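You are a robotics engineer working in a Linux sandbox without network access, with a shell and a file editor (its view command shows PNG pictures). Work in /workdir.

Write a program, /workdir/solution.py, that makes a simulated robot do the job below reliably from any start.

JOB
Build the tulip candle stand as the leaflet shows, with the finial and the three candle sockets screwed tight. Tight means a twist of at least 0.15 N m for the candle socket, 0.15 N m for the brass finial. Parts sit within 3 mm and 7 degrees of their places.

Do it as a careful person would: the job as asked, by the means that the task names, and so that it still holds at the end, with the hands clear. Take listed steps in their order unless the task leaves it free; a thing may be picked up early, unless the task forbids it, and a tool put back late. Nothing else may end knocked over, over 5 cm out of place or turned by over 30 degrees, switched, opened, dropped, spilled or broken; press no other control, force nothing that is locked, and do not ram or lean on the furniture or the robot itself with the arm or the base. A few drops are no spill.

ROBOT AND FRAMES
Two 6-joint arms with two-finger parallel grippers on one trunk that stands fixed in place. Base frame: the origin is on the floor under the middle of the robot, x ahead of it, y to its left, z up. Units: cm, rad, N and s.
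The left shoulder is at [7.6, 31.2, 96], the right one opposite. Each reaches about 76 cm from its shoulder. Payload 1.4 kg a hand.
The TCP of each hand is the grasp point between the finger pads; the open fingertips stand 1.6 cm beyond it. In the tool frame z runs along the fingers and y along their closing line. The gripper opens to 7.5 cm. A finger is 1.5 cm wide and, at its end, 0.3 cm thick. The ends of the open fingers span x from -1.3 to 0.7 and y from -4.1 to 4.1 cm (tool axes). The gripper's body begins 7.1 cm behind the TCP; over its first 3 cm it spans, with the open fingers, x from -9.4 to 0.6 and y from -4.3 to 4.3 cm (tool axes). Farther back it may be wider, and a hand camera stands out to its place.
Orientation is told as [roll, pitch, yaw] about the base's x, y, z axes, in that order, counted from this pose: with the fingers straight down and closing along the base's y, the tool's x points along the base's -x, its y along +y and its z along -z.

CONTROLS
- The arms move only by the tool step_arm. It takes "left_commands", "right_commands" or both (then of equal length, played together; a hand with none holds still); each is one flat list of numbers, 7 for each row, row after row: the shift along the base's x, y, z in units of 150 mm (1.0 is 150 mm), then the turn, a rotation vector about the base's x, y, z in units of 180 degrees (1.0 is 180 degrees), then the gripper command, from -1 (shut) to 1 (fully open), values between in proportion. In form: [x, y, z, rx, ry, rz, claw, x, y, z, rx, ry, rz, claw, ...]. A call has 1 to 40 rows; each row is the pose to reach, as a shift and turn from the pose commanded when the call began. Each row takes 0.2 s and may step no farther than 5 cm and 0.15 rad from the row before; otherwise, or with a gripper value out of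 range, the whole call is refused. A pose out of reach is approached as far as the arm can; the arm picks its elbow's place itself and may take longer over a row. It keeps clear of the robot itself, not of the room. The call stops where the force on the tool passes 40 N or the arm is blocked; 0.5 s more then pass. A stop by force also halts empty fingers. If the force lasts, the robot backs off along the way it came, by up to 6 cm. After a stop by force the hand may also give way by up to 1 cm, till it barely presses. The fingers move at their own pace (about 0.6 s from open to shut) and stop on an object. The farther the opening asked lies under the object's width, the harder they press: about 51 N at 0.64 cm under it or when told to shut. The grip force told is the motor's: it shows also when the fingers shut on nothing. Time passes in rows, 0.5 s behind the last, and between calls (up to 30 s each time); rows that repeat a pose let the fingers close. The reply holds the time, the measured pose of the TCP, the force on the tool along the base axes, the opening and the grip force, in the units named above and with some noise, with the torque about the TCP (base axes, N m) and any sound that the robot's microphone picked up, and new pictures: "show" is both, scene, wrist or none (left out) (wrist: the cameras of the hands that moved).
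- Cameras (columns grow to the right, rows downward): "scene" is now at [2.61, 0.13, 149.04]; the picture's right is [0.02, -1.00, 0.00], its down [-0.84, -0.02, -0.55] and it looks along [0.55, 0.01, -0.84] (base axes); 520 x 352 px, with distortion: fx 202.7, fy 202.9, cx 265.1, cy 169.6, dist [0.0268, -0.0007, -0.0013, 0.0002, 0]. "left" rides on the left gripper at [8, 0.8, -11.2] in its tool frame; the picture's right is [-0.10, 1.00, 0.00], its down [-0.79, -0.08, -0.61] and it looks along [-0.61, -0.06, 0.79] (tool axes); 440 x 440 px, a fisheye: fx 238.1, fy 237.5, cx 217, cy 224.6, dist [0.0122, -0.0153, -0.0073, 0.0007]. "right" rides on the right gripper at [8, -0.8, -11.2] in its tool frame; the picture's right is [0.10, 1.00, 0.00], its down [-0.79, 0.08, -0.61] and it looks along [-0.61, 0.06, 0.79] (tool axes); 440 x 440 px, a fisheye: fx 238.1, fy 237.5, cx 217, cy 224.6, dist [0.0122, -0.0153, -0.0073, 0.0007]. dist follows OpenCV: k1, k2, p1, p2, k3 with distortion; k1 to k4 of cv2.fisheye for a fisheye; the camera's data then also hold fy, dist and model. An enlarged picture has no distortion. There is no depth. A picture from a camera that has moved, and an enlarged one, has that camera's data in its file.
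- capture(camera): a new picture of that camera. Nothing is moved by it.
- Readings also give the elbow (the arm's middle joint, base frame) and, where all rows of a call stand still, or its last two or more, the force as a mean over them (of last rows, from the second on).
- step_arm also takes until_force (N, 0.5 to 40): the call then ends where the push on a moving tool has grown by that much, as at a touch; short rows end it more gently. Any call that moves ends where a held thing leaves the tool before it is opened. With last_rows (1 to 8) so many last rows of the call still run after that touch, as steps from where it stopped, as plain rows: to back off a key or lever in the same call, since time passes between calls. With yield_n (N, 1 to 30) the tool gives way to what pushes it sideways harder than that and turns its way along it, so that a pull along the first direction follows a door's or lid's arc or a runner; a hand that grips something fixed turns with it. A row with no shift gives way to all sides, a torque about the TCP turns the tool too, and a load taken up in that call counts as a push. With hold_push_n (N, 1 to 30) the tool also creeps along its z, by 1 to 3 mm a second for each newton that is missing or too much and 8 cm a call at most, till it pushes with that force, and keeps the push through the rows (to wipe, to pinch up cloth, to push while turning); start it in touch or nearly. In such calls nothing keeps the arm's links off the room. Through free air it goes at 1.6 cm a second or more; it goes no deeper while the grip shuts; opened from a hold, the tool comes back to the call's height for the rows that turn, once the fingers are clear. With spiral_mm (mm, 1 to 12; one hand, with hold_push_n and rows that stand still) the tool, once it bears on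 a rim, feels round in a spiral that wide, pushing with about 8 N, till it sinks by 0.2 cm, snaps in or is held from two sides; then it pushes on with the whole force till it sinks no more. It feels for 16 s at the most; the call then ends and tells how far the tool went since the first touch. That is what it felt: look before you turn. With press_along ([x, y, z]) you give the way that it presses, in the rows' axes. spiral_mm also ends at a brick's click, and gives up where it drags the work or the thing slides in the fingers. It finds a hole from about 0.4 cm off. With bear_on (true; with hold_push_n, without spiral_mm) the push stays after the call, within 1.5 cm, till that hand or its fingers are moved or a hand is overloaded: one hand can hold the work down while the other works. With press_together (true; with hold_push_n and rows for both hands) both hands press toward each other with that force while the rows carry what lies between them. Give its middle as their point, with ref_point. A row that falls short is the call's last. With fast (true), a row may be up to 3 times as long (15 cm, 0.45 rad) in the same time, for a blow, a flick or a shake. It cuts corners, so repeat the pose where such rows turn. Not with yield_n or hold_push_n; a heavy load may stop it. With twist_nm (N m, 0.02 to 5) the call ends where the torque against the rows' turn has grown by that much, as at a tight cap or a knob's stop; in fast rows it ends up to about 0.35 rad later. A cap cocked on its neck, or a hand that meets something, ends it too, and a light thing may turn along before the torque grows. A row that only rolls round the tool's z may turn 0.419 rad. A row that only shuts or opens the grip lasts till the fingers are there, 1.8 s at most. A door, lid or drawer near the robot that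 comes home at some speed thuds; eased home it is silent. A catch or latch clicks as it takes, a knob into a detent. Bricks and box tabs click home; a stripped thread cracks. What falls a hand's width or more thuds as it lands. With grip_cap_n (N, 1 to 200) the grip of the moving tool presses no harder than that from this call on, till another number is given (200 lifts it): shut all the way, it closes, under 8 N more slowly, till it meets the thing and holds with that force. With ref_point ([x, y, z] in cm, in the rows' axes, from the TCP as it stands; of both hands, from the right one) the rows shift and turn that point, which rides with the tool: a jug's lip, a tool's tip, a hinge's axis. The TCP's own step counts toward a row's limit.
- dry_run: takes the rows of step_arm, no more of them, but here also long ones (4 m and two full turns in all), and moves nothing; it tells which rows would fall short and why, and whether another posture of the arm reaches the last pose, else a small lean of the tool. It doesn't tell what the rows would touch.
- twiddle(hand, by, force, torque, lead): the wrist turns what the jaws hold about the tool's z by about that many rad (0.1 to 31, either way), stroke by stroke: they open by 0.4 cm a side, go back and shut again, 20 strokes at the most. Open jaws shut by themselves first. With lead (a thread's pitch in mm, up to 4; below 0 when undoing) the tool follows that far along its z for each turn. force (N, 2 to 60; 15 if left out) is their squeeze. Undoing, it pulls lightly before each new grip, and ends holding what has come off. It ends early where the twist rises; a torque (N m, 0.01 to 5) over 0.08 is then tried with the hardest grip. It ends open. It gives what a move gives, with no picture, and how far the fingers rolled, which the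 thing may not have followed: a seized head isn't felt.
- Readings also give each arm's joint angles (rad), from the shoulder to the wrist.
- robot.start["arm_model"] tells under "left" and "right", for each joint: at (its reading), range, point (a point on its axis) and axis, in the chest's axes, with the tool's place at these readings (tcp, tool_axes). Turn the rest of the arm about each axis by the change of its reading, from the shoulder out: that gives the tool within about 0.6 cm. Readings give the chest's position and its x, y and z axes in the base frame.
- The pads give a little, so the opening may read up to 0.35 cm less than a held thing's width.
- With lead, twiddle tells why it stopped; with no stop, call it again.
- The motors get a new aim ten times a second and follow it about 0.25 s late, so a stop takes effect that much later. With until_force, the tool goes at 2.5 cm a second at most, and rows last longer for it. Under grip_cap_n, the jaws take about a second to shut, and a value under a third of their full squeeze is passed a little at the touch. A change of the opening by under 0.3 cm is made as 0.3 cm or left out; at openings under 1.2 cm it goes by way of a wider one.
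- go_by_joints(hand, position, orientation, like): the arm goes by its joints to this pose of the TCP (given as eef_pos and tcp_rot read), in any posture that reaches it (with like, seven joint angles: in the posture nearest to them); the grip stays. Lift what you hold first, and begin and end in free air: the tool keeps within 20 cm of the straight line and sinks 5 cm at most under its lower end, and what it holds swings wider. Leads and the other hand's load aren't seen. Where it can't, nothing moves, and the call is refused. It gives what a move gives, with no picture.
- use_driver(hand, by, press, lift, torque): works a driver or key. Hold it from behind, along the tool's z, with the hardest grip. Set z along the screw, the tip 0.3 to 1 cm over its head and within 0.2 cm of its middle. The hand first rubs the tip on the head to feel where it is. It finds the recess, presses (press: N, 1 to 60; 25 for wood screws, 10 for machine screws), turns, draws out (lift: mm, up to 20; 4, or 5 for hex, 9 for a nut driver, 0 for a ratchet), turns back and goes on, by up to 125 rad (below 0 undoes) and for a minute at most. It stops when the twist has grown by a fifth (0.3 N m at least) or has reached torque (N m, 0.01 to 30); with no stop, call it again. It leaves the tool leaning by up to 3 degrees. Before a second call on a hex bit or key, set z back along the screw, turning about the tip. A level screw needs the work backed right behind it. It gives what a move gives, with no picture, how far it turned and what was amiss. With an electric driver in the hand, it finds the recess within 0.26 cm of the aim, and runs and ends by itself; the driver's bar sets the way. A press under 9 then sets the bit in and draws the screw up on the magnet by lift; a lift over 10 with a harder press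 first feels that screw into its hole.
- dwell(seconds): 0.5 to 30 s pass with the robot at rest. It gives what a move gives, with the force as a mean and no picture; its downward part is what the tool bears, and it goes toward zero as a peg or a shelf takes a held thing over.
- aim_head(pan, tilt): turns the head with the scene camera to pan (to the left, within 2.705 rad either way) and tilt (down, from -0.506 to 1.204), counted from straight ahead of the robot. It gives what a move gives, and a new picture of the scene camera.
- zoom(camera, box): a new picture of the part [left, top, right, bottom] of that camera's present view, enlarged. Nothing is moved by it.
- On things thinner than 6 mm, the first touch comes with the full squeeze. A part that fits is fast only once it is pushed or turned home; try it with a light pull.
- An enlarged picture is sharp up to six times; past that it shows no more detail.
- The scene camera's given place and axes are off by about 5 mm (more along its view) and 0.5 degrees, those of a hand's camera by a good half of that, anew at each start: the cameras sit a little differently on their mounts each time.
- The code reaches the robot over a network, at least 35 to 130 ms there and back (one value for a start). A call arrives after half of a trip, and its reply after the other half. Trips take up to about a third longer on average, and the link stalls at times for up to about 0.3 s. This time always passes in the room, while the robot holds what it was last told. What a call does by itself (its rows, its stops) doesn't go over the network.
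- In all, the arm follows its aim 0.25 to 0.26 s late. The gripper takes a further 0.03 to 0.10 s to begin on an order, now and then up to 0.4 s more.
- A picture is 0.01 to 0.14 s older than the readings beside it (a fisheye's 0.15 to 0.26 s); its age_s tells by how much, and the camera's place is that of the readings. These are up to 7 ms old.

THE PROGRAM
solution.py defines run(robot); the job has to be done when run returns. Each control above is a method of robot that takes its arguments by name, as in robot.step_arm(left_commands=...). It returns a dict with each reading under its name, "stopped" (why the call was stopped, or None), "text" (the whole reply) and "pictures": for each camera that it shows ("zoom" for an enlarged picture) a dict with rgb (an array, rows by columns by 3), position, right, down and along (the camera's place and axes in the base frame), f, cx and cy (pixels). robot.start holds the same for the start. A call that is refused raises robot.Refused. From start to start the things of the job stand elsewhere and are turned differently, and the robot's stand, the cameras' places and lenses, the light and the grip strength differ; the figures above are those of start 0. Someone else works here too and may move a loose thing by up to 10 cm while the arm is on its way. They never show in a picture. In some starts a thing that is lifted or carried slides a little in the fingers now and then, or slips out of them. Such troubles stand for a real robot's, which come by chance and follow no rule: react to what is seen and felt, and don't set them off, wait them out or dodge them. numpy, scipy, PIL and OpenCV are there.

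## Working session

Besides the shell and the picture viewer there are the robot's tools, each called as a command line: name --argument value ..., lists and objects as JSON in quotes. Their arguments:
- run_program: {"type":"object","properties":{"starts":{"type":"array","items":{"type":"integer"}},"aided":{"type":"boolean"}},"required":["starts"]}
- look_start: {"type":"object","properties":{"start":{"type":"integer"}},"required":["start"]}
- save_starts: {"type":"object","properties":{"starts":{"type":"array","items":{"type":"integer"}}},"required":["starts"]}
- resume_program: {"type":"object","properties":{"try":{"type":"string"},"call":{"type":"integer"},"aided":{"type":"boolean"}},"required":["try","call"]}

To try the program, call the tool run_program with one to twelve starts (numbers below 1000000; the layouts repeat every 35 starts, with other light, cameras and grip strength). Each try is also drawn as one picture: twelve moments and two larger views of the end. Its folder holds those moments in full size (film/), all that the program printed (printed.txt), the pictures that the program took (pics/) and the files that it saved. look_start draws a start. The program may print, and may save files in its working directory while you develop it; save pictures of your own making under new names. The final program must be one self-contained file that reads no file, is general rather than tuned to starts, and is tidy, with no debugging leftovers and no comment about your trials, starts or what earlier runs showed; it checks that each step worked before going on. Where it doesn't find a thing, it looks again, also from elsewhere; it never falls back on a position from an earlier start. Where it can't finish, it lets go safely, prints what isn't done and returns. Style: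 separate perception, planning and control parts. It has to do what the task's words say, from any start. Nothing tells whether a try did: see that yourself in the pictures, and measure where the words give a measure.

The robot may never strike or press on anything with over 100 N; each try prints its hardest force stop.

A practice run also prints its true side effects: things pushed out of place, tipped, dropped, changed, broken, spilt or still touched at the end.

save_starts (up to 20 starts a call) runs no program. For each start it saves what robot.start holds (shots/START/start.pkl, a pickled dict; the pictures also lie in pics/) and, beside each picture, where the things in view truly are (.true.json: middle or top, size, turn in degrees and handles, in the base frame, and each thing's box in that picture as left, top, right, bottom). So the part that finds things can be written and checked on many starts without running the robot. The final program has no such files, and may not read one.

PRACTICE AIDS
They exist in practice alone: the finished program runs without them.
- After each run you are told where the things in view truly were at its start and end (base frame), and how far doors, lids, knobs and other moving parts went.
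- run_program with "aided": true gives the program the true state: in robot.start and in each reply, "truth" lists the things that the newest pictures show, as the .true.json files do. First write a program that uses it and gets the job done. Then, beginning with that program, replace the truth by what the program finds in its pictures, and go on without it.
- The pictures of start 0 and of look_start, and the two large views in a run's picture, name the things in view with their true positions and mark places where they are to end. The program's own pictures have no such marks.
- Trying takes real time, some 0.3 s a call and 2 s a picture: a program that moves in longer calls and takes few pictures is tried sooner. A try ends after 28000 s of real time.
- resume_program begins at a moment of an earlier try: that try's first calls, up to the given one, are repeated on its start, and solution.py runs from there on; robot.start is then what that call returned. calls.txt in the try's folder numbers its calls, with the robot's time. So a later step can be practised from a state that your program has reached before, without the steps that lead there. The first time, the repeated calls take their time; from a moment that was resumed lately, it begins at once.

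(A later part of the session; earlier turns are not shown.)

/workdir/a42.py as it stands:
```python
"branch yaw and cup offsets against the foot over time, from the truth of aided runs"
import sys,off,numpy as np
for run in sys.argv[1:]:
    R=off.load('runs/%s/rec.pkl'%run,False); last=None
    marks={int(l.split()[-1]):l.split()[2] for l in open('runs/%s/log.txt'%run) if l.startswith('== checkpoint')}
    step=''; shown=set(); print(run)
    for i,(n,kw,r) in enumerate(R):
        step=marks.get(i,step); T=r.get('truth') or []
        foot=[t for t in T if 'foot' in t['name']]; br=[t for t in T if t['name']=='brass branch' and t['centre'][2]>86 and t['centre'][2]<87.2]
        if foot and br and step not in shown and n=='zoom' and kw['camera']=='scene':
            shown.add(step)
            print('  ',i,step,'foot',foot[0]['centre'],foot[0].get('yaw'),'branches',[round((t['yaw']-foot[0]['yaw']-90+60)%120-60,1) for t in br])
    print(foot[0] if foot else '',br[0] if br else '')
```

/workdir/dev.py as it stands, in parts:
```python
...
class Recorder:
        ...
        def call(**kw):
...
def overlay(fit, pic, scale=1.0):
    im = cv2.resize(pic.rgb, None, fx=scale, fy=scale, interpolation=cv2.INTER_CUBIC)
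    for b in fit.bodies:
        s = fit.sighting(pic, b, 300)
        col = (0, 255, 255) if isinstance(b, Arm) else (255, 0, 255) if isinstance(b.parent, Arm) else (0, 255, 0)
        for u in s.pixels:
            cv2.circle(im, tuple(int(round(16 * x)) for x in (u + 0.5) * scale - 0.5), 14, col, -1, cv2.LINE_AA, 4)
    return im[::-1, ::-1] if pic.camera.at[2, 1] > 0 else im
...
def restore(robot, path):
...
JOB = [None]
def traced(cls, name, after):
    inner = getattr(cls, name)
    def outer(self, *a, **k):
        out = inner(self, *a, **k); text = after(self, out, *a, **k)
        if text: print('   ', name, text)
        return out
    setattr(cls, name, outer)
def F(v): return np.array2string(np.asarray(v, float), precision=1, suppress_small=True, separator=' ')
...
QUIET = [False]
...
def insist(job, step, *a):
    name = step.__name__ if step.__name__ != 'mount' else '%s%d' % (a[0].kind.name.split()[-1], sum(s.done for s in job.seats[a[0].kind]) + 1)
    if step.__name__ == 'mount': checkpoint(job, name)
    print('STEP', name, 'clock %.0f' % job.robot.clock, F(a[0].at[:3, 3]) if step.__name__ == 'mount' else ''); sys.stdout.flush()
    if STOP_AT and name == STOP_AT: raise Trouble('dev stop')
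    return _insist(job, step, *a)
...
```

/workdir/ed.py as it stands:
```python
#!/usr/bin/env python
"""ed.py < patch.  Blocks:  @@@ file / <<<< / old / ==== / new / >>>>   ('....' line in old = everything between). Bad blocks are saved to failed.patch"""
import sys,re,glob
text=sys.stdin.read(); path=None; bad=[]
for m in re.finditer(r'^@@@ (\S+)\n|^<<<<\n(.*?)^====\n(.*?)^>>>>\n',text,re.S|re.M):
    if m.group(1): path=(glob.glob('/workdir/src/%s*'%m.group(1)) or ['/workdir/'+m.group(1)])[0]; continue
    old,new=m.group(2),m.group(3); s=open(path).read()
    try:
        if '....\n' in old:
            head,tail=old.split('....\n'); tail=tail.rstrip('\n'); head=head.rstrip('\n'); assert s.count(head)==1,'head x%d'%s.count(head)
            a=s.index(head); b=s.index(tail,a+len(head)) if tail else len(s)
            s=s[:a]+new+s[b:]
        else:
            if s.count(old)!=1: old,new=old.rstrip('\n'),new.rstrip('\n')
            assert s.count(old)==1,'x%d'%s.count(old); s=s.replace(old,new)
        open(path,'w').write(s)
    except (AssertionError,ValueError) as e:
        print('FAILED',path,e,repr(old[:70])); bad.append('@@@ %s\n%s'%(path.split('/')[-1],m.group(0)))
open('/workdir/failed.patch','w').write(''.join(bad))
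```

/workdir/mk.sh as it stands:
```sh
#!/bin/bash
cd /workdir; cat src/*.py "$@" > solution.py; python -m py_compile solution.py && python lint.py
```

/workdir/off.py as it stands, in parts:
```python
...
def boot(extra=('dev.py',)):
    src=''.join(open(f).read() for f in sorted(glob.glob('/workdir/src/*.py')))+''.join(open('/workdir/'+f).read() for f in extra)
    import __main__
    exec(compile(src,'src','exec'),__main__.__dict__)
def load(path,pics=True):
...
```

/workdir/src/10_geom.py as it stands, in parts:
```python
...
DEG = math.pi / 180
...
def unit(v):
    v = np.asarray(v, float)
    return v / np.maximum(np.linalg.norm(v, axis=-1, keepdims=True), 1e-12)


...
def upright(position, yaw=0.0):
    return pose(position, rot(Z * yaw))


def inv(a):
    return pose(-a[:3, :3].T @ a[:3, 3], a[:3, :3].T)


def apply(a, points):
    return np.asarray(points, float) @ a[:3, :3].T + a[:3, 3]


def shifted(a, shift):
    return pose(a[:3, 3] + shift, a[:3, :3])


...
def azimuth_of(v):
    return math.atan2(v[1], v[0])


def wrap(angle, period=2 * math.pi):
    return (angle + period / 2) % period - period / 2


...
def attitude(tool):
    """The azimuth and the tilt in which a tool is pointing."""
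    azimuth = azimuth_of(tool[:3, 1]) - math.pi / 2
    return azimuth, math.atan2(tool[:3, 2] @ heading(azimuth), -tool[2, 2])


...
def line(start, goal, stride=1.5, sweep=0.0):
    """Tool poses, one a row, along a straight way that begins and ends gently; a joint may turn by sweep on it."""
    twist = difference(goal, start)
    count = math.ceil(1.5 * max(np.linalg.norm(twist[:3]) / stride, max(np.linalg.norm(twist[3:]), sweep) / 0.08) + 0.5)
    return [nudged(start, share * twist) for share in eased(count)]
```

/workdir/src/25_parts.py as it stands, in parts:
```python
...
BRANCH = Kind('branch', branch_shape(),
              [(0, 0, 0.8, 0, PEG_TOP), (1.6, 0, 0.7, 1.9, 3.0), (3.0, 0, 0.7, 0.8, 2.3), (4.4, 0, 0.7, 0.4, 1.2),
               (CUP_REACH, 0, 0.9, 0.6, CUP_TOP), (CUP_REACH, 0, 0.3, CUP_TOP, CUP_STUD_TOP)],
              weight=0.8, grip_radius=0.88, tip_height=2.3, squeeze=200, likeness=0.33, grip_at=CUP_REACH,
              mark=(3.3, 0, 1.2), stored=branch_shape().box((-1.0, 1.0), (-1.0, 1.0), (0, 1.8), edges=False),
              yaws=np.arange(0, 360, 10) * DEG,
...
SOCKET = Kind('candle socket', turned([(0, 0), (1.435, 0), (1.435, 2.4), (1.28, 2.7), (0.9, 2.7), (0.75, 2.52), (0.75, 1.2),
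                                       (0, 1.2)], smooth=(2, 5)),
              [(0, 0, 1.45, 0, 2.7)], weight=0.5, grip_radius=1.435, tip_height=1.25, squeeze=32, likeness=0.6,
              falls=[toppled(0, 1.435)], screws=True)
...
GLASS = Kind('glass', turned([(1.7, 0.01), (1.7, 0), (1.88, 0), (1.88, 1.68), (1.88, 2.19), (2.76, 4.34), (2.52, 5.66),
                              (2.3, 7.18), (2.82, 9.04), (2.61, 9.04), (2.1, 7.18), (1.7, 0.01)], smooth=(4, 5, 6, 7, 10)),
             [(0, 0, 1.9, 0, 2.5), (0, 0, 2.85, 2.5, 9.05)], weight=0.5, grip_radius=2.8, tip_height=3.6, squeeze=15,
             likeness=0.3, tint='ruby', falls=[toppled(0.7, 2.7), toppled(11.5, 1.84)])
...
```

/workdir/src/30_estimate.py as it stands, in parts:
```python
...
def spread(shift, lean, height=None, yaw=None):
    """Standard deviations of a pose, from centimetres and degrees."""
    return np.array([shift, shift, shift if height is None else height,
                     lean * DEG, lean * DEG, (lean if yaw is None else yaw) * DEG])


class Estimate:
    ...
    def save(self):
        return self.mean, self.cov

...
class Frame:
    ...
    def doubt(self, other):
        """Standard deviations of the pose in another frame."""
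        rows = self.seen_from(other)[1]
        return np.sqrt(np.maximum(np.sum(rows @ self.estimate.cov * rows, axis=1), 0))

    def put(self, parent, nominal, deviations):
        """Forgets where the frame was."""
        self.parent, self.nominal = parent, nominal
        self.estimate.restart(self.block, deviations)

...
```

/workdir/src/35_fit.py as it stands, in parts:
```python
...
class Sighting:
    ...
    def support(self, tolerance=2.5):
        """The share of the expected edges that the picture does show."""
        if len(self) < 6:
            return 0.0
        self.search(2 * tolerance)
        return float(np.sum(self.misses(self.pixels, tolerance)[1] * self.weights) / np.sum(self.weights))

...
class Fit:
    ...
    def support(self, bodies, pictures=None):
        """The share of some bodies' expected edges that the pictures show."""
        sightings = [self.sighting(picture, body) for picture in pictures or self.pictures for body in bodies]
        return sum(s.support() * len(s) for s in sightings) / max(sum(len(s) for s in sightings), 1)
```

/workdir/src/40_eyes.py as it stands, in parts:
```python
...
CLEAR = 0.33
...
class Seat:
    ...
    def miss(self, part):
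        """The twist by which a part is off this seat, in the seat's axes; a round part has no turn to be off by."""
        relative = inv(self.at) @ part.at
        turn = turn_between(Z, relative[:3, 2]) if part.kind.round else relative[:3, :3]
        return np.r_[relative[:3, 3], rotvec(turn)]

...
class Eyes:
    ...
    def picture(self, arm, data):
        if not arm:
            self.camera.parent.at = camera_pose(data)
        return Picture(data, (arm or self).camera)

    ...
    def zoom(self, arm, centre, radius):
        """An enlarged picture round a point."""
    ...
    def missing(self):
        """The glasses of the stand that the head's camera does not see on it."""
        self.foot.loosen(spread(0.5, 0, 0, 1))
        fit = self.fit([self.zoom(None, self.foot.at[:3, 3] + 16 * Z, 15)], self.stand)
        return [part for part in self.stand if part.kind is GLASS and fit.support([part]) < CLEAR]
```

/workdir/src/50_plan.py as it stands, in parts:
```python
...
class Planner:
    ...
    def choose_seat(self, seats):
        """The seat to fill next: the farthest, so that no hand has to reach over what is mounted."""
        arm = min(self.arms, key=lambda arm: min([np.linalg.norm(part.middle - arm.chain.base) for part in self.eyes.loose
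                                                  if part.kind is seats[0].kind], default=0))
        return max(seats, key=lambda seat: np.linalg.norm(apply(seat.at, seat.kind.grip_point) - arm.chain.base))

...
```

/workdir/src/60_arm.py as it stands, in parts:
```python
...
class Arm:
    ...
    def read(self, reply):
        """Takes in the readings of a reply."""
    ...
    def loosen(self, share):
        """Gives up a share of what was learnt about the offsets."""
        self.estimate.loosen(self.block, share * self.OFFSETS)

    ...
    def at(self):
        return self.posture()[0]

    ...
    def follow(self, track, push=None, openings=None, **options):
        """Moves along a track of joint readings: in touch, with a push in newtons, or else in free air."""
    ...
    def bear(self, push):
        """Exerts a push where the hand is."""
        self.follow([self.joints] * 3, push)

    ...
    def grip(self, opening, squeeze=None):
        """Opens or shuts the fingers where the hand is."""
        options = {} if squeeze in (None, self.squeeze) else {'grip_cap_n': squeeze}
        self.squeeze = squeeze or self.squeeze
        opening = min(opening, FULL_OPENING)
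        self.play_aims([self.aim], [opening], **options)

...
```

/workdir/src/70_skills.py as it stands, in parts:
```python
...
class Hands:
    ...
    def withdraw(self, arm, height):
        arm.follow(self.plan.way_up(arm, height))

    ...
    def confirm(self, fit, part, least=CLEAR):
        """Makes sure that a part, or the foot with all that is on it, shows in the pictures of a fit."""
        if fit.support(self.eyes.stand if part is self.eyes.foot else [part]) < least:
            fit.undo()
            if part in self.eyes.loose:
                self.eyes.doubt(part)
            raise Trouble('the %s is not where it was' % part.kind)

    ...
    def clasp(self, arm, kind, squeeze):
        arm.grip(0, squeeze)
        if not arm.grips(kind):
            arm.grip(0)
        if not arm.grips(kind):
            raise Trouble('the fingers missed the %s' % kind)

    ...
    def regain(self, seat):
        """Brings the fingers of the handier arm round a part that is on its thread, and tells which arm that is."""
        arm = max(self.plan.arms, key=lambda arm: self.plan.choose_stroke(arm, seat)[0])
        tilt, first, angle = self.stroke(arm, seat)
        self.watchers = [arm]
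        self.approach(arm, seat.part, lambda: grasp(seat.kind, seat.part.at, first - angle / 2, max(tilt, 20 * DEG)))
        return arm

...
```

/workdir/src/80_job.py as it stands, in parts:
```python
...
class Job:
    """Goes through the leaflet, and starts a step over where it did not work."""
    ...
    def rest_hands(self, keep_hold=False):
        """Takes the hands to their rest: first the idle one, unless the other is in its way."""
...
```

```bash
cd /workdir && python a42.py 024_start107 024_start111 024_start118 024_start120 2>&1 | cut -c1-330
```

```text
024_start107
   77 branch2 foot [44.5, -4.9, 81.9] -119.0 branches [0.0]
   131 branch3 foot [44.5, -4.9, 81.9] -119.0 branches [0.0, 0.0]
   174 disc1 foot [44.5, -4.9, 81.9] -119.0 branches [0.0, 0.0, 0.0]
   217 finial1 foot [44.5, -4.9, 81.9] -119.0 branches [0.0, 0.0, 0.0]
   362 pan1 foot [44.5, -4.9, 81.9] -119.0 branches [-1.0, 0.0, 0.0]
   396 pan2 foot [44.5, -4.9, 81.9] -119.0 branches [-1.0, 0.0, 0.0]
   430 pan3 foot [44.5, -4.9, 81.9] -119.0 branches [-1.0, 0.0, 0.0]
   465 socket1 foot [44.5, -4.9, 81.9] -119.0 branches [-1.0, 0.0, 0.0]
   581 socket2 foot [44.5, -4.9, 81.9] -120.0 branches [-4.0, 0.0, 0.0]
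   685 socket3 foot [44.5, -4.9, 81.9] -120.0 branches [-4.0, 0.0, -4.0]
   783 candle1 foot [44.4, -4.8, 81.9] -120.0 branches [-4.0, -6.0, -4.0]
   821 candle2 foot [44.4, -4.8, 81.9] -120.0 branches [-4.0, -5.0, -4.0]
   856 candle3 foot [44.4, -4.8, 81.9] -120.0 branches [-4.0, -4.0, -4.0]
   895 glass1 foot [44.4, -4.8, 81.9] -121.0 branches [-3.0, -3.0, -3.0]
   934 glass2 foot [44.4, -4.8, 81.9] -121.0 branches [-3.0, -3.0, -3.0]
   978 glass3 foot [44.4, -4.8, 81.9] -120.0 branches [-4.0, -4.0, -4.0]
{'name': 'candle stand foot', 'centre': [44.4, -4.8, 81.9], 'size': [13.6, 13.8, 15.8], 'yaw': -120.0, 'tilt': 0, 'foot_top_z': [74.0, 89.8]} {'name': 'brass branch', 'centre': [44.6, 0.4, 86.9], 'size': [8.1, 1.8, 4.8], 'yaw': 86.0, 'tilt': 0, 'foot_top_z': [84.5, 89.3]}
024_start111
   101 branch2 foot [43.1, 8.3, 81.9] -103.0 branches [0.0]
   139 branch3 foot [43.1, 8.3, 81.9] -103.0 branches [0.0, 0.0]
   189 disc1 foot [43.1, 8.3, 81.9] -103.0 branches [0.0, 0.0, 0.0]
   245 finial1 foot [43.1, 8.3, 81.9] -103.0 branches [0.0, 0.0, 0.0]
   375 pan1 foot [43.1, 8.3, 81.9] -103.0 branches [-1.0, 0.0, -1.0]
   414 pan2 foot [43.1, 8.3, 81.9] -103.0 branches [-1.0, 0.0, -1.0]
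   454 pan3 foot [43.1, 8.3, 81.9] -103.0 branches [-1.0, 0.0, -1.0]
   489 socket1 foot [43.1, 8.3, 81.9] -103.0 branches [-1.0, 0.0, -1.0]
   617 socket2 foot [43.0, 8.2, 81.9] -104.0 branches [0.0, 0.0, -4.0]
   749 socket3 foot [43.0, 8.2, 81.9] -104.0 branches [-3.0, 0.0, -3.0]
   841 candle1 foot [43.0, 8.2, 81.9] -104.0 branches [-3.0, -4.0, -3.0]
   883 candle2 foot [43.0, 8.2, 81.9] -104.0 branches [-3.0, -4.0, -3.0]
   918 candle3 foot [43.0, 8.2, 81.9] -104.0 branches [-3.0, -4.0, -3.0]
   960 glass1 foot [43.0, 8.2, 81.9] -104.0 branches [-3.0, -4.0, -3.0]
   1002 glass2 foot [43.0, 8.2, 81.9] -104.0 branches [-4.0, -4.0, -3.0]
   1043 glass3 foot [43.0, 8.2, 81.9] -104.0 branches [-3.0, -4.0, -3.0]
{'name': 'candle stand foot', 'centre': [43.0, 8.2, 81.9], 'size': [13.6, 13.8, 15.8], 'yaw': -104.0, 'tilt': 0, 'foot_top_z': [74.0, 89.8]} {'name': 'brass branch', 'centre': [41.7, 13.3, 86.9], 'size': [8.1, 1.8, 4.8], 'yaw': 103.0, 'tilt': 0, 'foot_top_z': [84.5, 89.3]}
024_start118
   76 branch2 foot [42.9, 7.2, 81.9] -101.0 branches [0.0]
   118 branch3 foot [42.9, 7.2, 81.9] -101.0 branches [1.0, 0.0]
   167 disc1 foot [42.9, 7.2, 81.9] -101.0 branches [0.0, 1.0, 0.0]
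   209 finial1 foot [42.9, 7.2, 81.9] -101.0 branches [0.0, 1.0, 0.0]
   347 pan1 foot [42.9, 7.2, 81.9] -101.0 branches [0.0, 0.0, -1.0]
   385 pan2 foot [42.9, 7.2, 81.9] -101.0 branches [0.0, 0.0, 0.0]
   425 pan3 foot [42.9, 7.2, 81.9] -101.0 branches [-1.0, 0.0, 0.0]
   460 socket1 foot [42.9, 7.2, 81.9] -101.0 branches [-1.0, 0.0, 0.0]
   585 socket2 foot [42.9, 7.2, 81.9] -101.0 branches [-1.0, 0.0, -5.0]
   717 socket3 foot [42.9, 7.2, 81.9] -101.0 branches [-5.0, -1.0, -4.0]
   823 candle1 foot [42.9, 7.2, 81.9] -101.0 branches [-4.0, -5.0, -4.0]
   856 candle2 foot [42.9, 7.2, 81.9] -101.0 branches [-4.0, -5.0, -4.0]
   893 candle3 foot [42.9, 7.2, 81.9] -101.0 branches [-4.0, -4.0, -4.0]
   933 glass1 foot [42.9, 7.2, 81.9] -101.0 branches [-4.0, -4.0, -4.0]
   971 glass2 foot [42.9, 7.2, 81.9] -101.0 branches [-4.0, -4.0, -4.0]
   1013 glass3 foot [42.9, 7.2, 81.9] -101.0 branches [-4.0, -4.0, -3.0]
{'name': 'candle stand foot', 'centre': [42.9, 7.2, 81.9], 'size': [13.6, 13.8, 15.8], 'yaw': -101.0, 'tilt': 0, 'foot_top_z': [74.0, 89.8]} {'name': 'brass branch', 'centre': [41.3, 12.2, 86.9], 'size': [8.1, 1.8, 4.8], 'yaw': 105.0, 'tilt': 0, 'foot_top_z': [84.5, 89.3]}
024_start120
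   96 branch2 foot [41.2, 0.2, 81.9] -111.0 branches [0.0]
   133 branch3 foot [41.2, 0.2, 81.9] -111.0 branches [0.0, 0.0]
   176 disc1 foot [41.2, 0.2, 81.9] -111.0 branches [0.0, 0.0, 0.0]
   212 finial1 foot [41.2, 0.2, 81.9] -111.0 branches [0.0, 0.0, 0.0]
   366 pan1 foot [41.2, 0.2, 81.9] -111.0 branches [-1.0, 0.0, 0.0]
   407 pan2 foot [41.2, 0.2, 81.9] -111.0 branches [-1.0, 0.0, 0.0]
   445 pan3 foot [41.2, 0.2, 81.9] -111.0 branches [-1.0, 0.0, 0.0]
   483 socket1 foot [41.2, 0.2, 81.9] -111.0 branches [-1.0, 0.0, 0.0]
   583 socket2 foot [41.2, 0.2, 81.9] -111.0 branches [-1.0, 0.0, 0.0]
   685 socket3 foot [41.2, 0.2, 81.9] -111.0 branches [-1.0, 0.0, -4.0]
   782 candle1 foot [41.2, 0.2, 81.9] -111.0 branches [-1.0, -5.0, -4.0]
   821 candle2 foot [41.2, 0.2, 81.9] -111.0 branches [-1.0, -4.0, -4.0]
   854 candle3 foot [41.2, 0.2, 81.9] -111.0 branches [-1.0, -4.0, -4.0]
   895 glass1 foot [41.2, 0.2, 81.9] -111.0 branches [-1.0, -4.0, -4.0]
   966 glass2 foot [41.2, 0.2, 81.9] -111.0 branches [-1.0, -4.0, -4.0]
   1005 glass3 foot [41.2, 0.2, 81.9] -111.0 branches [-1.0, -4.0, -4.0]
{'name': 'candle stand foot', 'centre': [41.2, 0.2, 81.9], 'size': [13.6, 13.8, 15.8], 'yaw': -111.0, 'tilt': 0, 'foot_top_z': [74.0, 89.8]} {'name': 'brass branch', 'centre': [40.3, 5.4, 86.9], 'size': [8.1, 1.8, 4.8], 'yaw': 98.0, 'tilt': 0, 'foot_top_z': [84.5, 89.3]}
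```

```bash
cd /workdir && cat > a43.py <<'EOF'
"how well do recorded pictures tell the branches' skew?"
import sys,off,numpy as np
off.boot(('dev.py',)); QUIET[0]=True
def dec(d): d=dict(d); d['rgb']=cv2.imdecode(np.frombuffer(d['rgb'],np.uint8),1); return d
for run in sys.argv[2:]:
    R=off.load('runs/%s/rec.pkl'%run,False)
    class Rb: pass
    rb=Rb(); rb.n=0
    job=restore(rb,'runs/%s/ck_%s.pkl'%(run,sys.argv[1])); e=job.eyes
    seats=job.seats[BRANCH]; skew=lambda: np.array([s.miss(s.part)[5]/DEG for s in seats])
    i=next(i for i in range(rb.n,len(R)) if R[i][0]=='zoom' and R[i][1]['camera']=='scene')
    for k in range(rb.n,i+1):
        for a in job.arms: a.read(R[k][2])
    T=R[i][2]['truth']; foot=[t for t in T if 'foot' in t['name']][0]
    tr=[min((t for t in T if t['name']=='brass branch'),key=lambda t:np.linalg.norm(np.array(t['centre'])-s.part.middle)) for s in seats]
    print(run,'truth',[round((t['yaw']-foot['yaw']-90+60)%120-60) for t in tr],'filter',skew(),end=' ')
    for s in seats: s.part.loosen(spread(0.02,0.1,0.01,3))
    e.foot.loosen(spread(0.2,0,0,1.5))
    pic=e.picture(None,dec(R[i][2]['pictures']['zoom']))
    fit=e.fit([pic],e.stand)
    print('head',skew(),'sd',np.array([s.part.doubt(e.foot)[5]/DEG for s in seats]),'sup %.2f'%fit.support([e.foot]),'f',pic.focal[0])
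    Image.fromarray(np.ascontiguousarray(overlay(fit,pic,2.0))).save('v/skew_%s.png'%run)
EOF
python a43.py candle2 024_start107 024_start108 024_start111 024_start114 024_start115 024_start117 024_start118 024_start120 024_start121 024_start122
```

```text
024_start107 truth [-5, -4, -4] filter [-0.05 -0.45 -1.36] head [-4.66 -3.64 -4.17] sd [0.44 0.47 0.44] sup 0.57 f 779.4
024_start108 truth [-4, -3, -3] filter [ 0.17 -1.58 -1.  ] head [-3.95 -4.13 -3.95] sd [0.43 0.46 0.43] sup 0.53 f 775.9
024_start111 truth [-4, -3, -3] filter [-0.65 -1.83 -0.95] head [-4.28 -3.59 -4.05] sd [0.42 0.44 0.41] sup 0.58 f 787.1
024_start114 truth [-4, -4, -4] filter [-0.47 -1.64 -0.73] head [-2.36 -4.19 -3.54] sd [0.47 0.48 0.45] sup 0.56 f 768.8
024_start115 truth [-5, -4, -4] filter [-0.69 -1.29 -1.27] head [-4.76 -4.16 -3.58] sd [0.47 0.49 0.46] sup 0.55 f 786.4
024_start117 truth [-4, -3, -4] filter [-0.57 -1.29 -1.18] head [-3.83 -3.38 -4.43] sd [0.45 0.47 0.44] sup 0.56 f 749.0
024_start118 truth [-5, -4, -4] filter [-0.27 -1.69 -0.33] head [-4.38 -2.99 -4.72] sd [0.45 0.46 0.43] sup 0.55 f 803.2
024_start120 truth [-4, -4, -1] filter [-0.19 -1.6  -0.7 ] head [-4.5  -4.31 -0.36] sd [0.46 0.48 0.45] sup 0.56 f 759.5
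024_start121 truth [-2, -3, -3] filter [-0.51 -2.29 -1.28] head [-2.23 -3.34 -3.79] sd [0.43 0.45 0.42] sup 0.58 f 762.0
024_start122 truth [-4, -4, -3] filter [-1.09 -1.93 -1.04] head [-3.51 -3.51 -2.9 ] sd [0.42 0.44 0.41] sup 0.57 f 741.6
```

```bash
cd /workdir && ./ed.py <<'EOF'
@@@ 40_eyes
<<<<
    def centre_in_hand(self):
====
    @property
    def skew(self):
        """By how much a mounted branch is turned in its pocket."""
        return self.seat.miss(self)[5]

    def centre_in_hand(self):
>>>>
<<<<
    def missing(self):
....
====
    def look_over(self):
        """Fits the whole stand to a picture by the head; its branches may have turned in their pockets."""
        self.foot.loosen(spread(0.5, 0, 0, 1.5))
        for part in self.stand:
            if part.kind is BRANCH:
                part.loosen(spread(0.005, 0.05, 0.005, 3))
        height = max(part.at[2, 3] + part.kind.height for part in self.stand) - self.level
        return self.fit([self.zoom(None, self.foot.at[:3, 3] + 0.7 * height * Z, 0.66 * height)], self.stand)

    def missing(self):
        """The glasses of the stand that the head's camera does not see on it."""
        fit = self.look_over()
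        return [part for part in self.stand if part.kind is GLASS and fit.support([part]) < CLEAR]
>>>>
@@@ 70_skills
<<<<
    def put_down(self, arm, seat=None):
====
    def straighten(self, arm, seat):
        """Grips a socket, and leads it sideways with a growing push till its branch is in line with its bracket."""
        branch, socket = seat.parent, apply(seat.part.at, SOCKET.grip_point)
        place, hold = apply(branch.seat.at @ inv(branch.at), socket), apply(inv(arm.at), socket) * (1, 0, 1)
        self.clasp(arm, SOCKET, SOCKET.squeeze)
        start, across = arm.at, branch.seat.at[:3, 1]
        way = across * (across @ (place - apply(start, hold)))
        track = arm.track(line(start, shifted(start, way), 0.1))
        branch.loosen(spread(0, 0, 0, 3))
        for push in np.arange(0, MOST_NUDGE, 0.35):
            arm.follow(track[-1:] if push else track, push * unit(way))
            if unit(way) @ (place - apply(arm.at, hold)) < 0.04:
                break
        arm.bear(0 * Z)
        arm.grip(SOCKET.opening)
        branch.put(branch.parent, branch.local @ upright((0, 0, 0), -branch.skew), spread(0.02, 0.2, 0.02, 3))
        self.withdraw(arm, SOCKET.lift)

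    def put_down(self, arm, seat=None):
>>>>
<<<<
TOUCH, BUMP = 3.5, 13
====
TOUCH, MOST_NUDGE, BUMP = 3.5, 7, 13
>>>>
@@@ 80_job
<<<<
    def prepare(self):
====
    def straighten(self):
        """Sets the branches in line again that the tightening of their sockets has turned in their pockets."""
        for count in range(6):
            self.rest_hands()
            self.hands.confirm(self.eyes.look_over(), self.eyes.foot)
            seat = max((seat for seat in self.seats[SOCKET] if seat.done), key=lambda seat: abs(seat.parent.skew))
            if abs(seat.parent.skew) < (0.7 + 0.15 * count) * DEG:
                return
            self.hands.straighten(self.hands.regain(seat), seat)

    def prepare(self):
>>>>
<<<<
                self.insist(self.mount, self.plan.choose_seat(seats))
====
                self.insist(self.mount, self.plan.choose_seat(seats))
                if kind is SOCKET:
                    self.insist(self.straighten)
>>>>
@@@ dev.py
<<<<
_insist = Job.insist; COUNT = [0]
====
def true_skews(job):
    T = job.robot.last.get('truth') or []; foot = [t for t in T if 'foot' in t['name']]; bs = [t for t in T if t['name'] == 'brass branch']
    if not (foot and bs): return ''
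    tr = [min(bs, key=lambda t: np.linalg.norm(np.array(t['centre']) - s.part.middle)) for s in job.seats[BRANCH]]
    return 'truth %s foot %s %s' % ([round((t['yaw'] - foot[0]['yaw'] - 30) % 120 - 60) for t in tr], foot[0]['centre'][:2], foot[0]['yaw'])
traced(Eyes, 'look_over', lambda s, out: 'skew %s foot %s %.1f %s' % (F([t.part.skew / DEG for t in JOB[0].seats[BRANCH]]), np.round(s.foot.at[:2, 3], 2), s.foot.yaw / DEG, true_skews(JOB[0])))
NUDGE = []
traced(Arm, 'follow', lambda s, out, *a, **k: NUDGE.append((s.at[:3, 3], s.force)))
traced(Hands, 'clasp', lambda s, out, arm, *a: (NUDGE.clear(), NUDGE.append((arm.at[:3, 3], arm.force)))[0])
def nudge_text(s, out, arm, seat):
    y = seat.parent.seat.at[:3, 1]
    return '%s branch %d az %d moved %s force %s' % (arm.side, JOB[0].seats[BRANCH].index(seat.parent.seat), wrap(attitude(arm.at)[0] - azimuth_of(seat.parent.at[:3, 0])) / DEG,
        F([10 * y @ (p - NUDGE[0][0]) for p, f in NUDGE[1:-1]]), F([y @ f for p, f in NUDGE[1:-1]]))
traced(Hands, 'straighten', nudge_text)
_insist = Job.insist; COUNT = [0]
>>>>
<<<<
TRACED = 'review_thread find_stand
====
TRACED = 'straighten review_thread find_stand
>>>>
EOF
cat > x12.py <<'EOF'
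def _b(job):
    job.insist(job.straighten)
    for k in range(2):
        job.arms[0].link.call('dwell', seconds=20); job.eyes.look_over()
Job.build = _b
EOF
./mk.sh dev.py x12.py; grep "checkpoint candle1" runs/025_start14[047]/log.txt; echo /workdir/runs/025_start140/ck_candle1.pkl > resume.txt
```

```text
unused globals ['COUNT', 'REC', 'os', 'things', 'time']
unused members ['np', 'persistent_id']
unknown attrs ['apply', 'as_euler', 'as_matrix', 'as_rotvec', 'default_rng', 'equations', 'from_euler', 'from_matrix', 'from_rotvec', 'fromarray', 'laplace', 'uniform']
long lines 23
runs/025_start140/log.txt:== checkpoint candle1 at call 785
runs/025_start144/log.txt:== checkpoint candle1 at call 777
runs/025_start147/log.txt:== checkpoint candle1 at call 763
```

resume_program --try "025_start140" --call 785 --aided true

```text
start 140: the program ran to its end; ended at 2030 s after 167 calls; force stops 0; side effects: none; picture: runs/027_start140/film.png
truly, at the start (base frame, cm): candle stand foot middle [48.1, 2.4, 81.9], turned -118.0 degrees; wax pan middle [37.9, -23.5, 75.1], turned -93.0 degrees; short candle middle [36.4, 26.9, 77.7], turned -92.0 degrees; red tulip glass middle [37.4, -32.8, 79.1], turned -93.0 degrees; brass branch middle [53.9, 35.2, 77.0], turned -92.0 degrees; brass branch middle [45.3, 35.6, 77.0], turned -92.0 degrees; wax pan middle [46.5, -24.0, 75.1], turned -93.0 degrees; short candle middle [45.0, 26.5, 77.7], turned -92.0 degrees; red tulip glass middle [54.6, -33.7, 79.1], turned -93.0 degrees; red tulip glass middle [46.0, -33.3, 79.1], turned -93.0 degrees; wax pan middle [55.1, -24.4, 75.1], turned -93.0 degrees; short candle middle [53.6, 26.2, 77.7], turned -92.0 degrees; brass branch middle [36.7,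 35.9, 77.0], turned -92.0 degrees; locking disc middle [47.7, 19.9, 75.1], turned -92.0 degrees; candle socket middle [38.3, -15.8, 75.9], turned -93.0 degrees; candle socket middle [46.9, -16.3, 75.9], turned -93.0 degrees
truly, at the end (base frame, cm): candle stand foot middle [39.7, -2.2, 81.9], turned -112.0 degrees; wax pan middle [38.7, 6.1, 88.6], turned -47.0 degrees; short candle middle [36.4, 26.9, 77.7], turned -92.0 degrees; red tulip glass middle [37.4, -32.8, 79.1], turned -93.0 degrees; brass branch middle [39.0, 3.0, 86.9], turned 97.0 degrees; brass branch middle [35.4, -5.3, 86.9], turned -144.0 degrees; wax pan middle [47.3, -5.5, 88.6], turned -68.0 degrees; short candle middle [45.0, 26.5, 77.7], turned -92.0 degrees; red tulip glass middle [54.6, -33.7, 79.1], turned -93.0 degrees; red tulip glass middle [46.0, -33.3, 79.1], turned -93.0 degrees; wax pan middle [32.9, -7.1, 88.6], turned -41.0 degrees; short candle middle [53.6, 26.2, 77.7], turned -92.0 degrees; brass branch middle [44.4, -4.3, 86.9], turned -24.0 degrees; locking disc middle [39.6, -2.2, 88.1], turned -124.0 degrees; candle socket middle [38.6, 6.1, 89.6], turned -36.0 degrees; candle socket middle [47.3, -5.5, 89.6], turned -63.0 degrees
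Not done: 3 x candle, 3 x glass
clock 2029.9
```

```bash
cd /workdir; grep -v "^  #" runs/027_start140/log.txt | cut -c1-330
```

```text
first call 785
STEP straighten clock 1717 
    look_over skew [-4.4 -3.8 -4.2] foot [40.04 -2.09] -142.8 truth [-4, -3, -3] foot [39.7, -2.3] -113.0
    choose_stroke left tilt 5 angle 180
    choose_stroke right tilt 5 angle 180
    choose_stroke left tilt 5 angle 180
    straighten left branch 0 az 88 moved [0.5 0.8 0.9 0.9 1.2 1.4 1.6 1.9 2.2 2.5 2.6 3.3 3.8 3.9 4.9 4.2] force [-4.6  1.  -1.6  2.1 -5.6 -3.3 -3.6 -3.4 -4.8 -4.6 -0.3 -4.1 -5.4 -5.1 -5.7 -0.2]
    look_over skew [-1.5 -4.  -4.4] foot [40.04 -2.1 ] -142.6 truth [-1, -3, -3] foot [39.7, -2.3] -113.0
    choose_stroke left tilt 5 angle 180
    choose_stroke right tilt 25 angle 140
    choose_stroke left tilt 5 angle 180
    straighten left branch 2 az -131 moved [0.8 1.3 1.8 1.9 2.1 2.5 2.7 3.1 3.2 3.4 3.5 4.1 4.6 4.8 5.6 3.7] force [-3.9 -3.4 -3.3 -2.  -3.4 -2.8 -2.1 -2.7 -3.4 -4.7 -4.4 -4.8 -5.2 -2.8 -5.  -1.2]
    look_over skew [-1.5 -3.8 -2.6] foot [40.03 -2.1 ] -142.6 truth [-2, -4, -2] foot [39.7, -2.3] -112.0
    choose_stroke left tilt 40 angle 120
    choose_stroke right tilt 20 angle 140
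    choose_stroke right tilt 20 angle 140
    straighten right branch 1 az 53 moved [0.7 0.8 1.1 1.2 1.3 1.7 1.7 1.9 2.  2.7 2.8 3.  3.1 3.3 3.5 3.8 3.9 4.3 4.5 2.9] force [-4.8 -1.7 -0.2 -1.4 -1.3 -7.7 -1.1 -3.4 -5.5 -9.1 -2.7 -6.1 -4.5 -1.8 -4.6 -8.  -8.2 -3.3 -4.8 -1.9]
    look_over skew [-1.3 -2.4 -2.6] foot [40.02 -2.1 ] -142.6 truth [-2, -3, -2] foot [39.7, -2.2] -112.0
    choose_stroke left tilt 5 angle 180
    choose_stroke right tilt 20 angle 140
    choose_stroke left tilt 5 angle 180
    straighten left branch 2 az -132 moved [0.  0.7 0.8 1.1 1.2 1.5 1.6 1.6 1.9 1.8 2.2 1.5] force [-2.4 -2.1 -1.5 -1.5 -1.2 -1.9 -1.2 -1.1 -2.6 -3.9 -4.  -2.6]
    look_over skew [-1.4 -2.5 -1.9] foot [40.02 -2.11] -142.6 truth [-2, -3, -1] foot [39.7, -2.2] -112.0
    choose_stroke left tilt 40 angle 120
    choose_stroke right tilt 20 angle 140
    choose_stroke right tilt 20 angle 140
    straighten right branch 1 az 53 moved [1.  0.8 1.  1.5 1.5 2.  2.  2.2 2.3 2.7 1.2] force [-3.6  0.3 -0.9 -6.3 -1.7 -5.6 -3.4 -5.5 -3.2 -2.2  1.8]
    look_over skew [-1.4 -2.  -2. ] foot [40.02 -2.11] -142.6 truth [-2, -2, -1] foot [39.7, -2.2] -112.0
    choose_stroke left tilt 40 angle 120
    choose_stroke right tilt 20 angle 140
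    choose_stroke right tilt 20 angle 140
    straighten right branch 1 az 52 moved [0.1 0.5 0.8 0.7 1.1 1.1 1.4 1.4 1.7 2.  1.1] force [-3.5 -4.3 -5.   0.2 -3.9 -4.  -5.4 -3.6 -1.1 -5.4 -1.6]
    look_over skew [-1.5 -1.7 -2. ] foot [40.02 -2.1 ] -142.5 truth [-2, -2, -1] foot [39.7, -2.2] -112.0
    look_over skew [-1.6 -1.7 -1.9] foot [40.02 -2.1 ] -142.5 truth [-2, -2, -1] foot [39.7, -2.2] -112.0
Not done: 3 x candle, 3 x glass
clock 2029.9
```

```bash
cd /workdir; ls; wc -l src/*
```

```text
__pycache__
a1.py
a10.py
a11.py
a12.py
a13.py
a14.py
a15.py
a16.py
a17.py
a18.py
a19.py
a2.py
a20.py
a21.py
a22.py
a23.py
a24.py
a25.py
a26.py
a27.py
a28.py
a29.py
a3.py
a30.py
a31.py
a32.py
a33.py
a34.py
a35.py
a36.py
a37.py
a38.py
a39.py
a4.py
a40.py
a41.py
a42.py
a43.py
a5.py
a6.py
a7.py
a8.py
a9.py
base0.py
c1.py
c2.py
calib.pkl
cams.pkl
cams2.pkl
cams3.pkl
dev.py
dry.py
e1.py
e2.py
e3.py
e4.py
e5.py
ed.py
failed.patch
fr.py
h_prior.py
h_rim.py
h_send.py
kin.py
lg.sh
lib.py
lint.py
m1.py
m2.py
m3.py
mk.sh
models.py
mont.py
off.py
old
par.json
pics
refit.py
replay.py
resume.txt
runs
shapefit.py
shots
solution.py
src
start0
t1.py
t2.py
t3.py
t4.py
t5.py
t6.py
t7.py
t8.py
t9.py
v
view.py
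x1.py
x10.py
x11.py
x12.py
x2.py
x3.py
x4.py
x5.py
x6.py
x7.py
x8.py
x9.py
xjob.py
   173 src/10_geom.py
   142 src/20_shape.py
   154 src/25_parts.py
   108 src/30_estimate.py
   365 src/35_fit.py
   120 src/37_find.py
   359 src/40_eyes.py
   430 src/50_plan.py
   324 src/60_arm.py
   410 src/70_skills.py
   222 src/80_job.py
  2807 total
Pick: correct laterally at hover first, then go straight down, check force; fit neighbours too (013_start2 hit the cup by a diagonal move). off.py = offline harness (boot(), load()).
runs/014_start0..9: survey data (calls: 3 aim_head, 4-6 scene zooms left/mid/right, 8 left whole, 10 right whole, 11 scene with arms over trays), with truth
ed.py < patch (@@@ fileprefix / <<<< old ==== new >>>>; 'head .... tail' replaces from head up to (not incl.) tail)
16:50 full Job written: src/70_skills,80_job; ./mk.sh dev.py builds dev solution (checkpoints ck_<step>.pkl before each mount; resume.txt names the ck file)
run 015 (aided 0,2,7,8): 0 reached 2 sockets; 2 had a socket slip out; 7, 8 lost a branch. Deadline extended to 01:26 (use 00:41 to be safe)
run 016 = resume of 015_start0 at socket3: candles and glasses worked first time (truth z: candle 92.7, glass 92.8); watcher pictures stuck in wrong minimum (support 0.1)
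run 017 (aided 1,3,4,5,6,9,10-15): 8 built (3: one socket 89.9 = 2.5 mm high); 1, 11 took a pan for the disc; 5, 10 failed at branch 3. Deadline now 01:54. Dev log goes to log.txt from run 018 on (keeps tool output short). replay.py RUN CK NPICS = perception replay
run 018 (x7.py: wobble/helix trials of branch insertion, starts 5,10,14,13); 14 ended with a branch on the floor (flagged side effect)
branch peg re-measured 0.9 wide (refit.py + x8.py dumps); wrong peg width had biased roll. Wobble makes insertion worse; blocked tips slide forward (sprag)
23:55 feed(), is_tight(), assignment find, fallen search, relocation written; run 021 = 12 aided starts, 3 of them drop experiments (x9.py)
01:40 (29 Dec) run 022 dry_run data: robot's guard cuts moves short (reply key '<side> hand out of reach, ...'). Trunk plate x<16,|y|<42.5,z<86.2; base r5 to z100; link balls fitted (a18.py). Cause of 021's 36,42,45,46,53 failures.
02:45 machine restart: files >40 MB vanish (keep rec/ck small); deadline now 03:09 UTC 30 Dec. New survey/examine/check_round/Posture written
06:15 fixes after run 023 (analytic trays, find_stand, tighten, swept ease, elbow 2.82); run 024 = dev batch
run 024: 10/12; 112 near pan no grasp; 113 branch3 not re-found; 121 force stop socket3; tow blocked 111,115
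08:30 29 Dec: overlook (retake), fall_back offsets, review_thread, tilts to -5, gentler legs; run 025 = dev batch
10:30 29 Dec: finger-base balls, BUMP stop, regain(); run 026 = CLEAN file on new starts 20-31
run 026 (clean, new starts 20-31): 12/12 built, no side effects, 0 force stops; troubles: 20 fell short, 21 finial moved, 22/23/29x2 slip-outs, 29/30 glass moved, 30 no arm can take glass
12:45 FOUND: socket tightening turns each branch -4 deg in its pocket => cups 4.6 mm off relative to foot (a42.py). Run 026 therefore not within 3 mm rel. to foot. Adding straighten step
13:00 straighten/look_over/skew written; run 027 = resume 025_start140 call 785 (x12.py, resume.txt)
```

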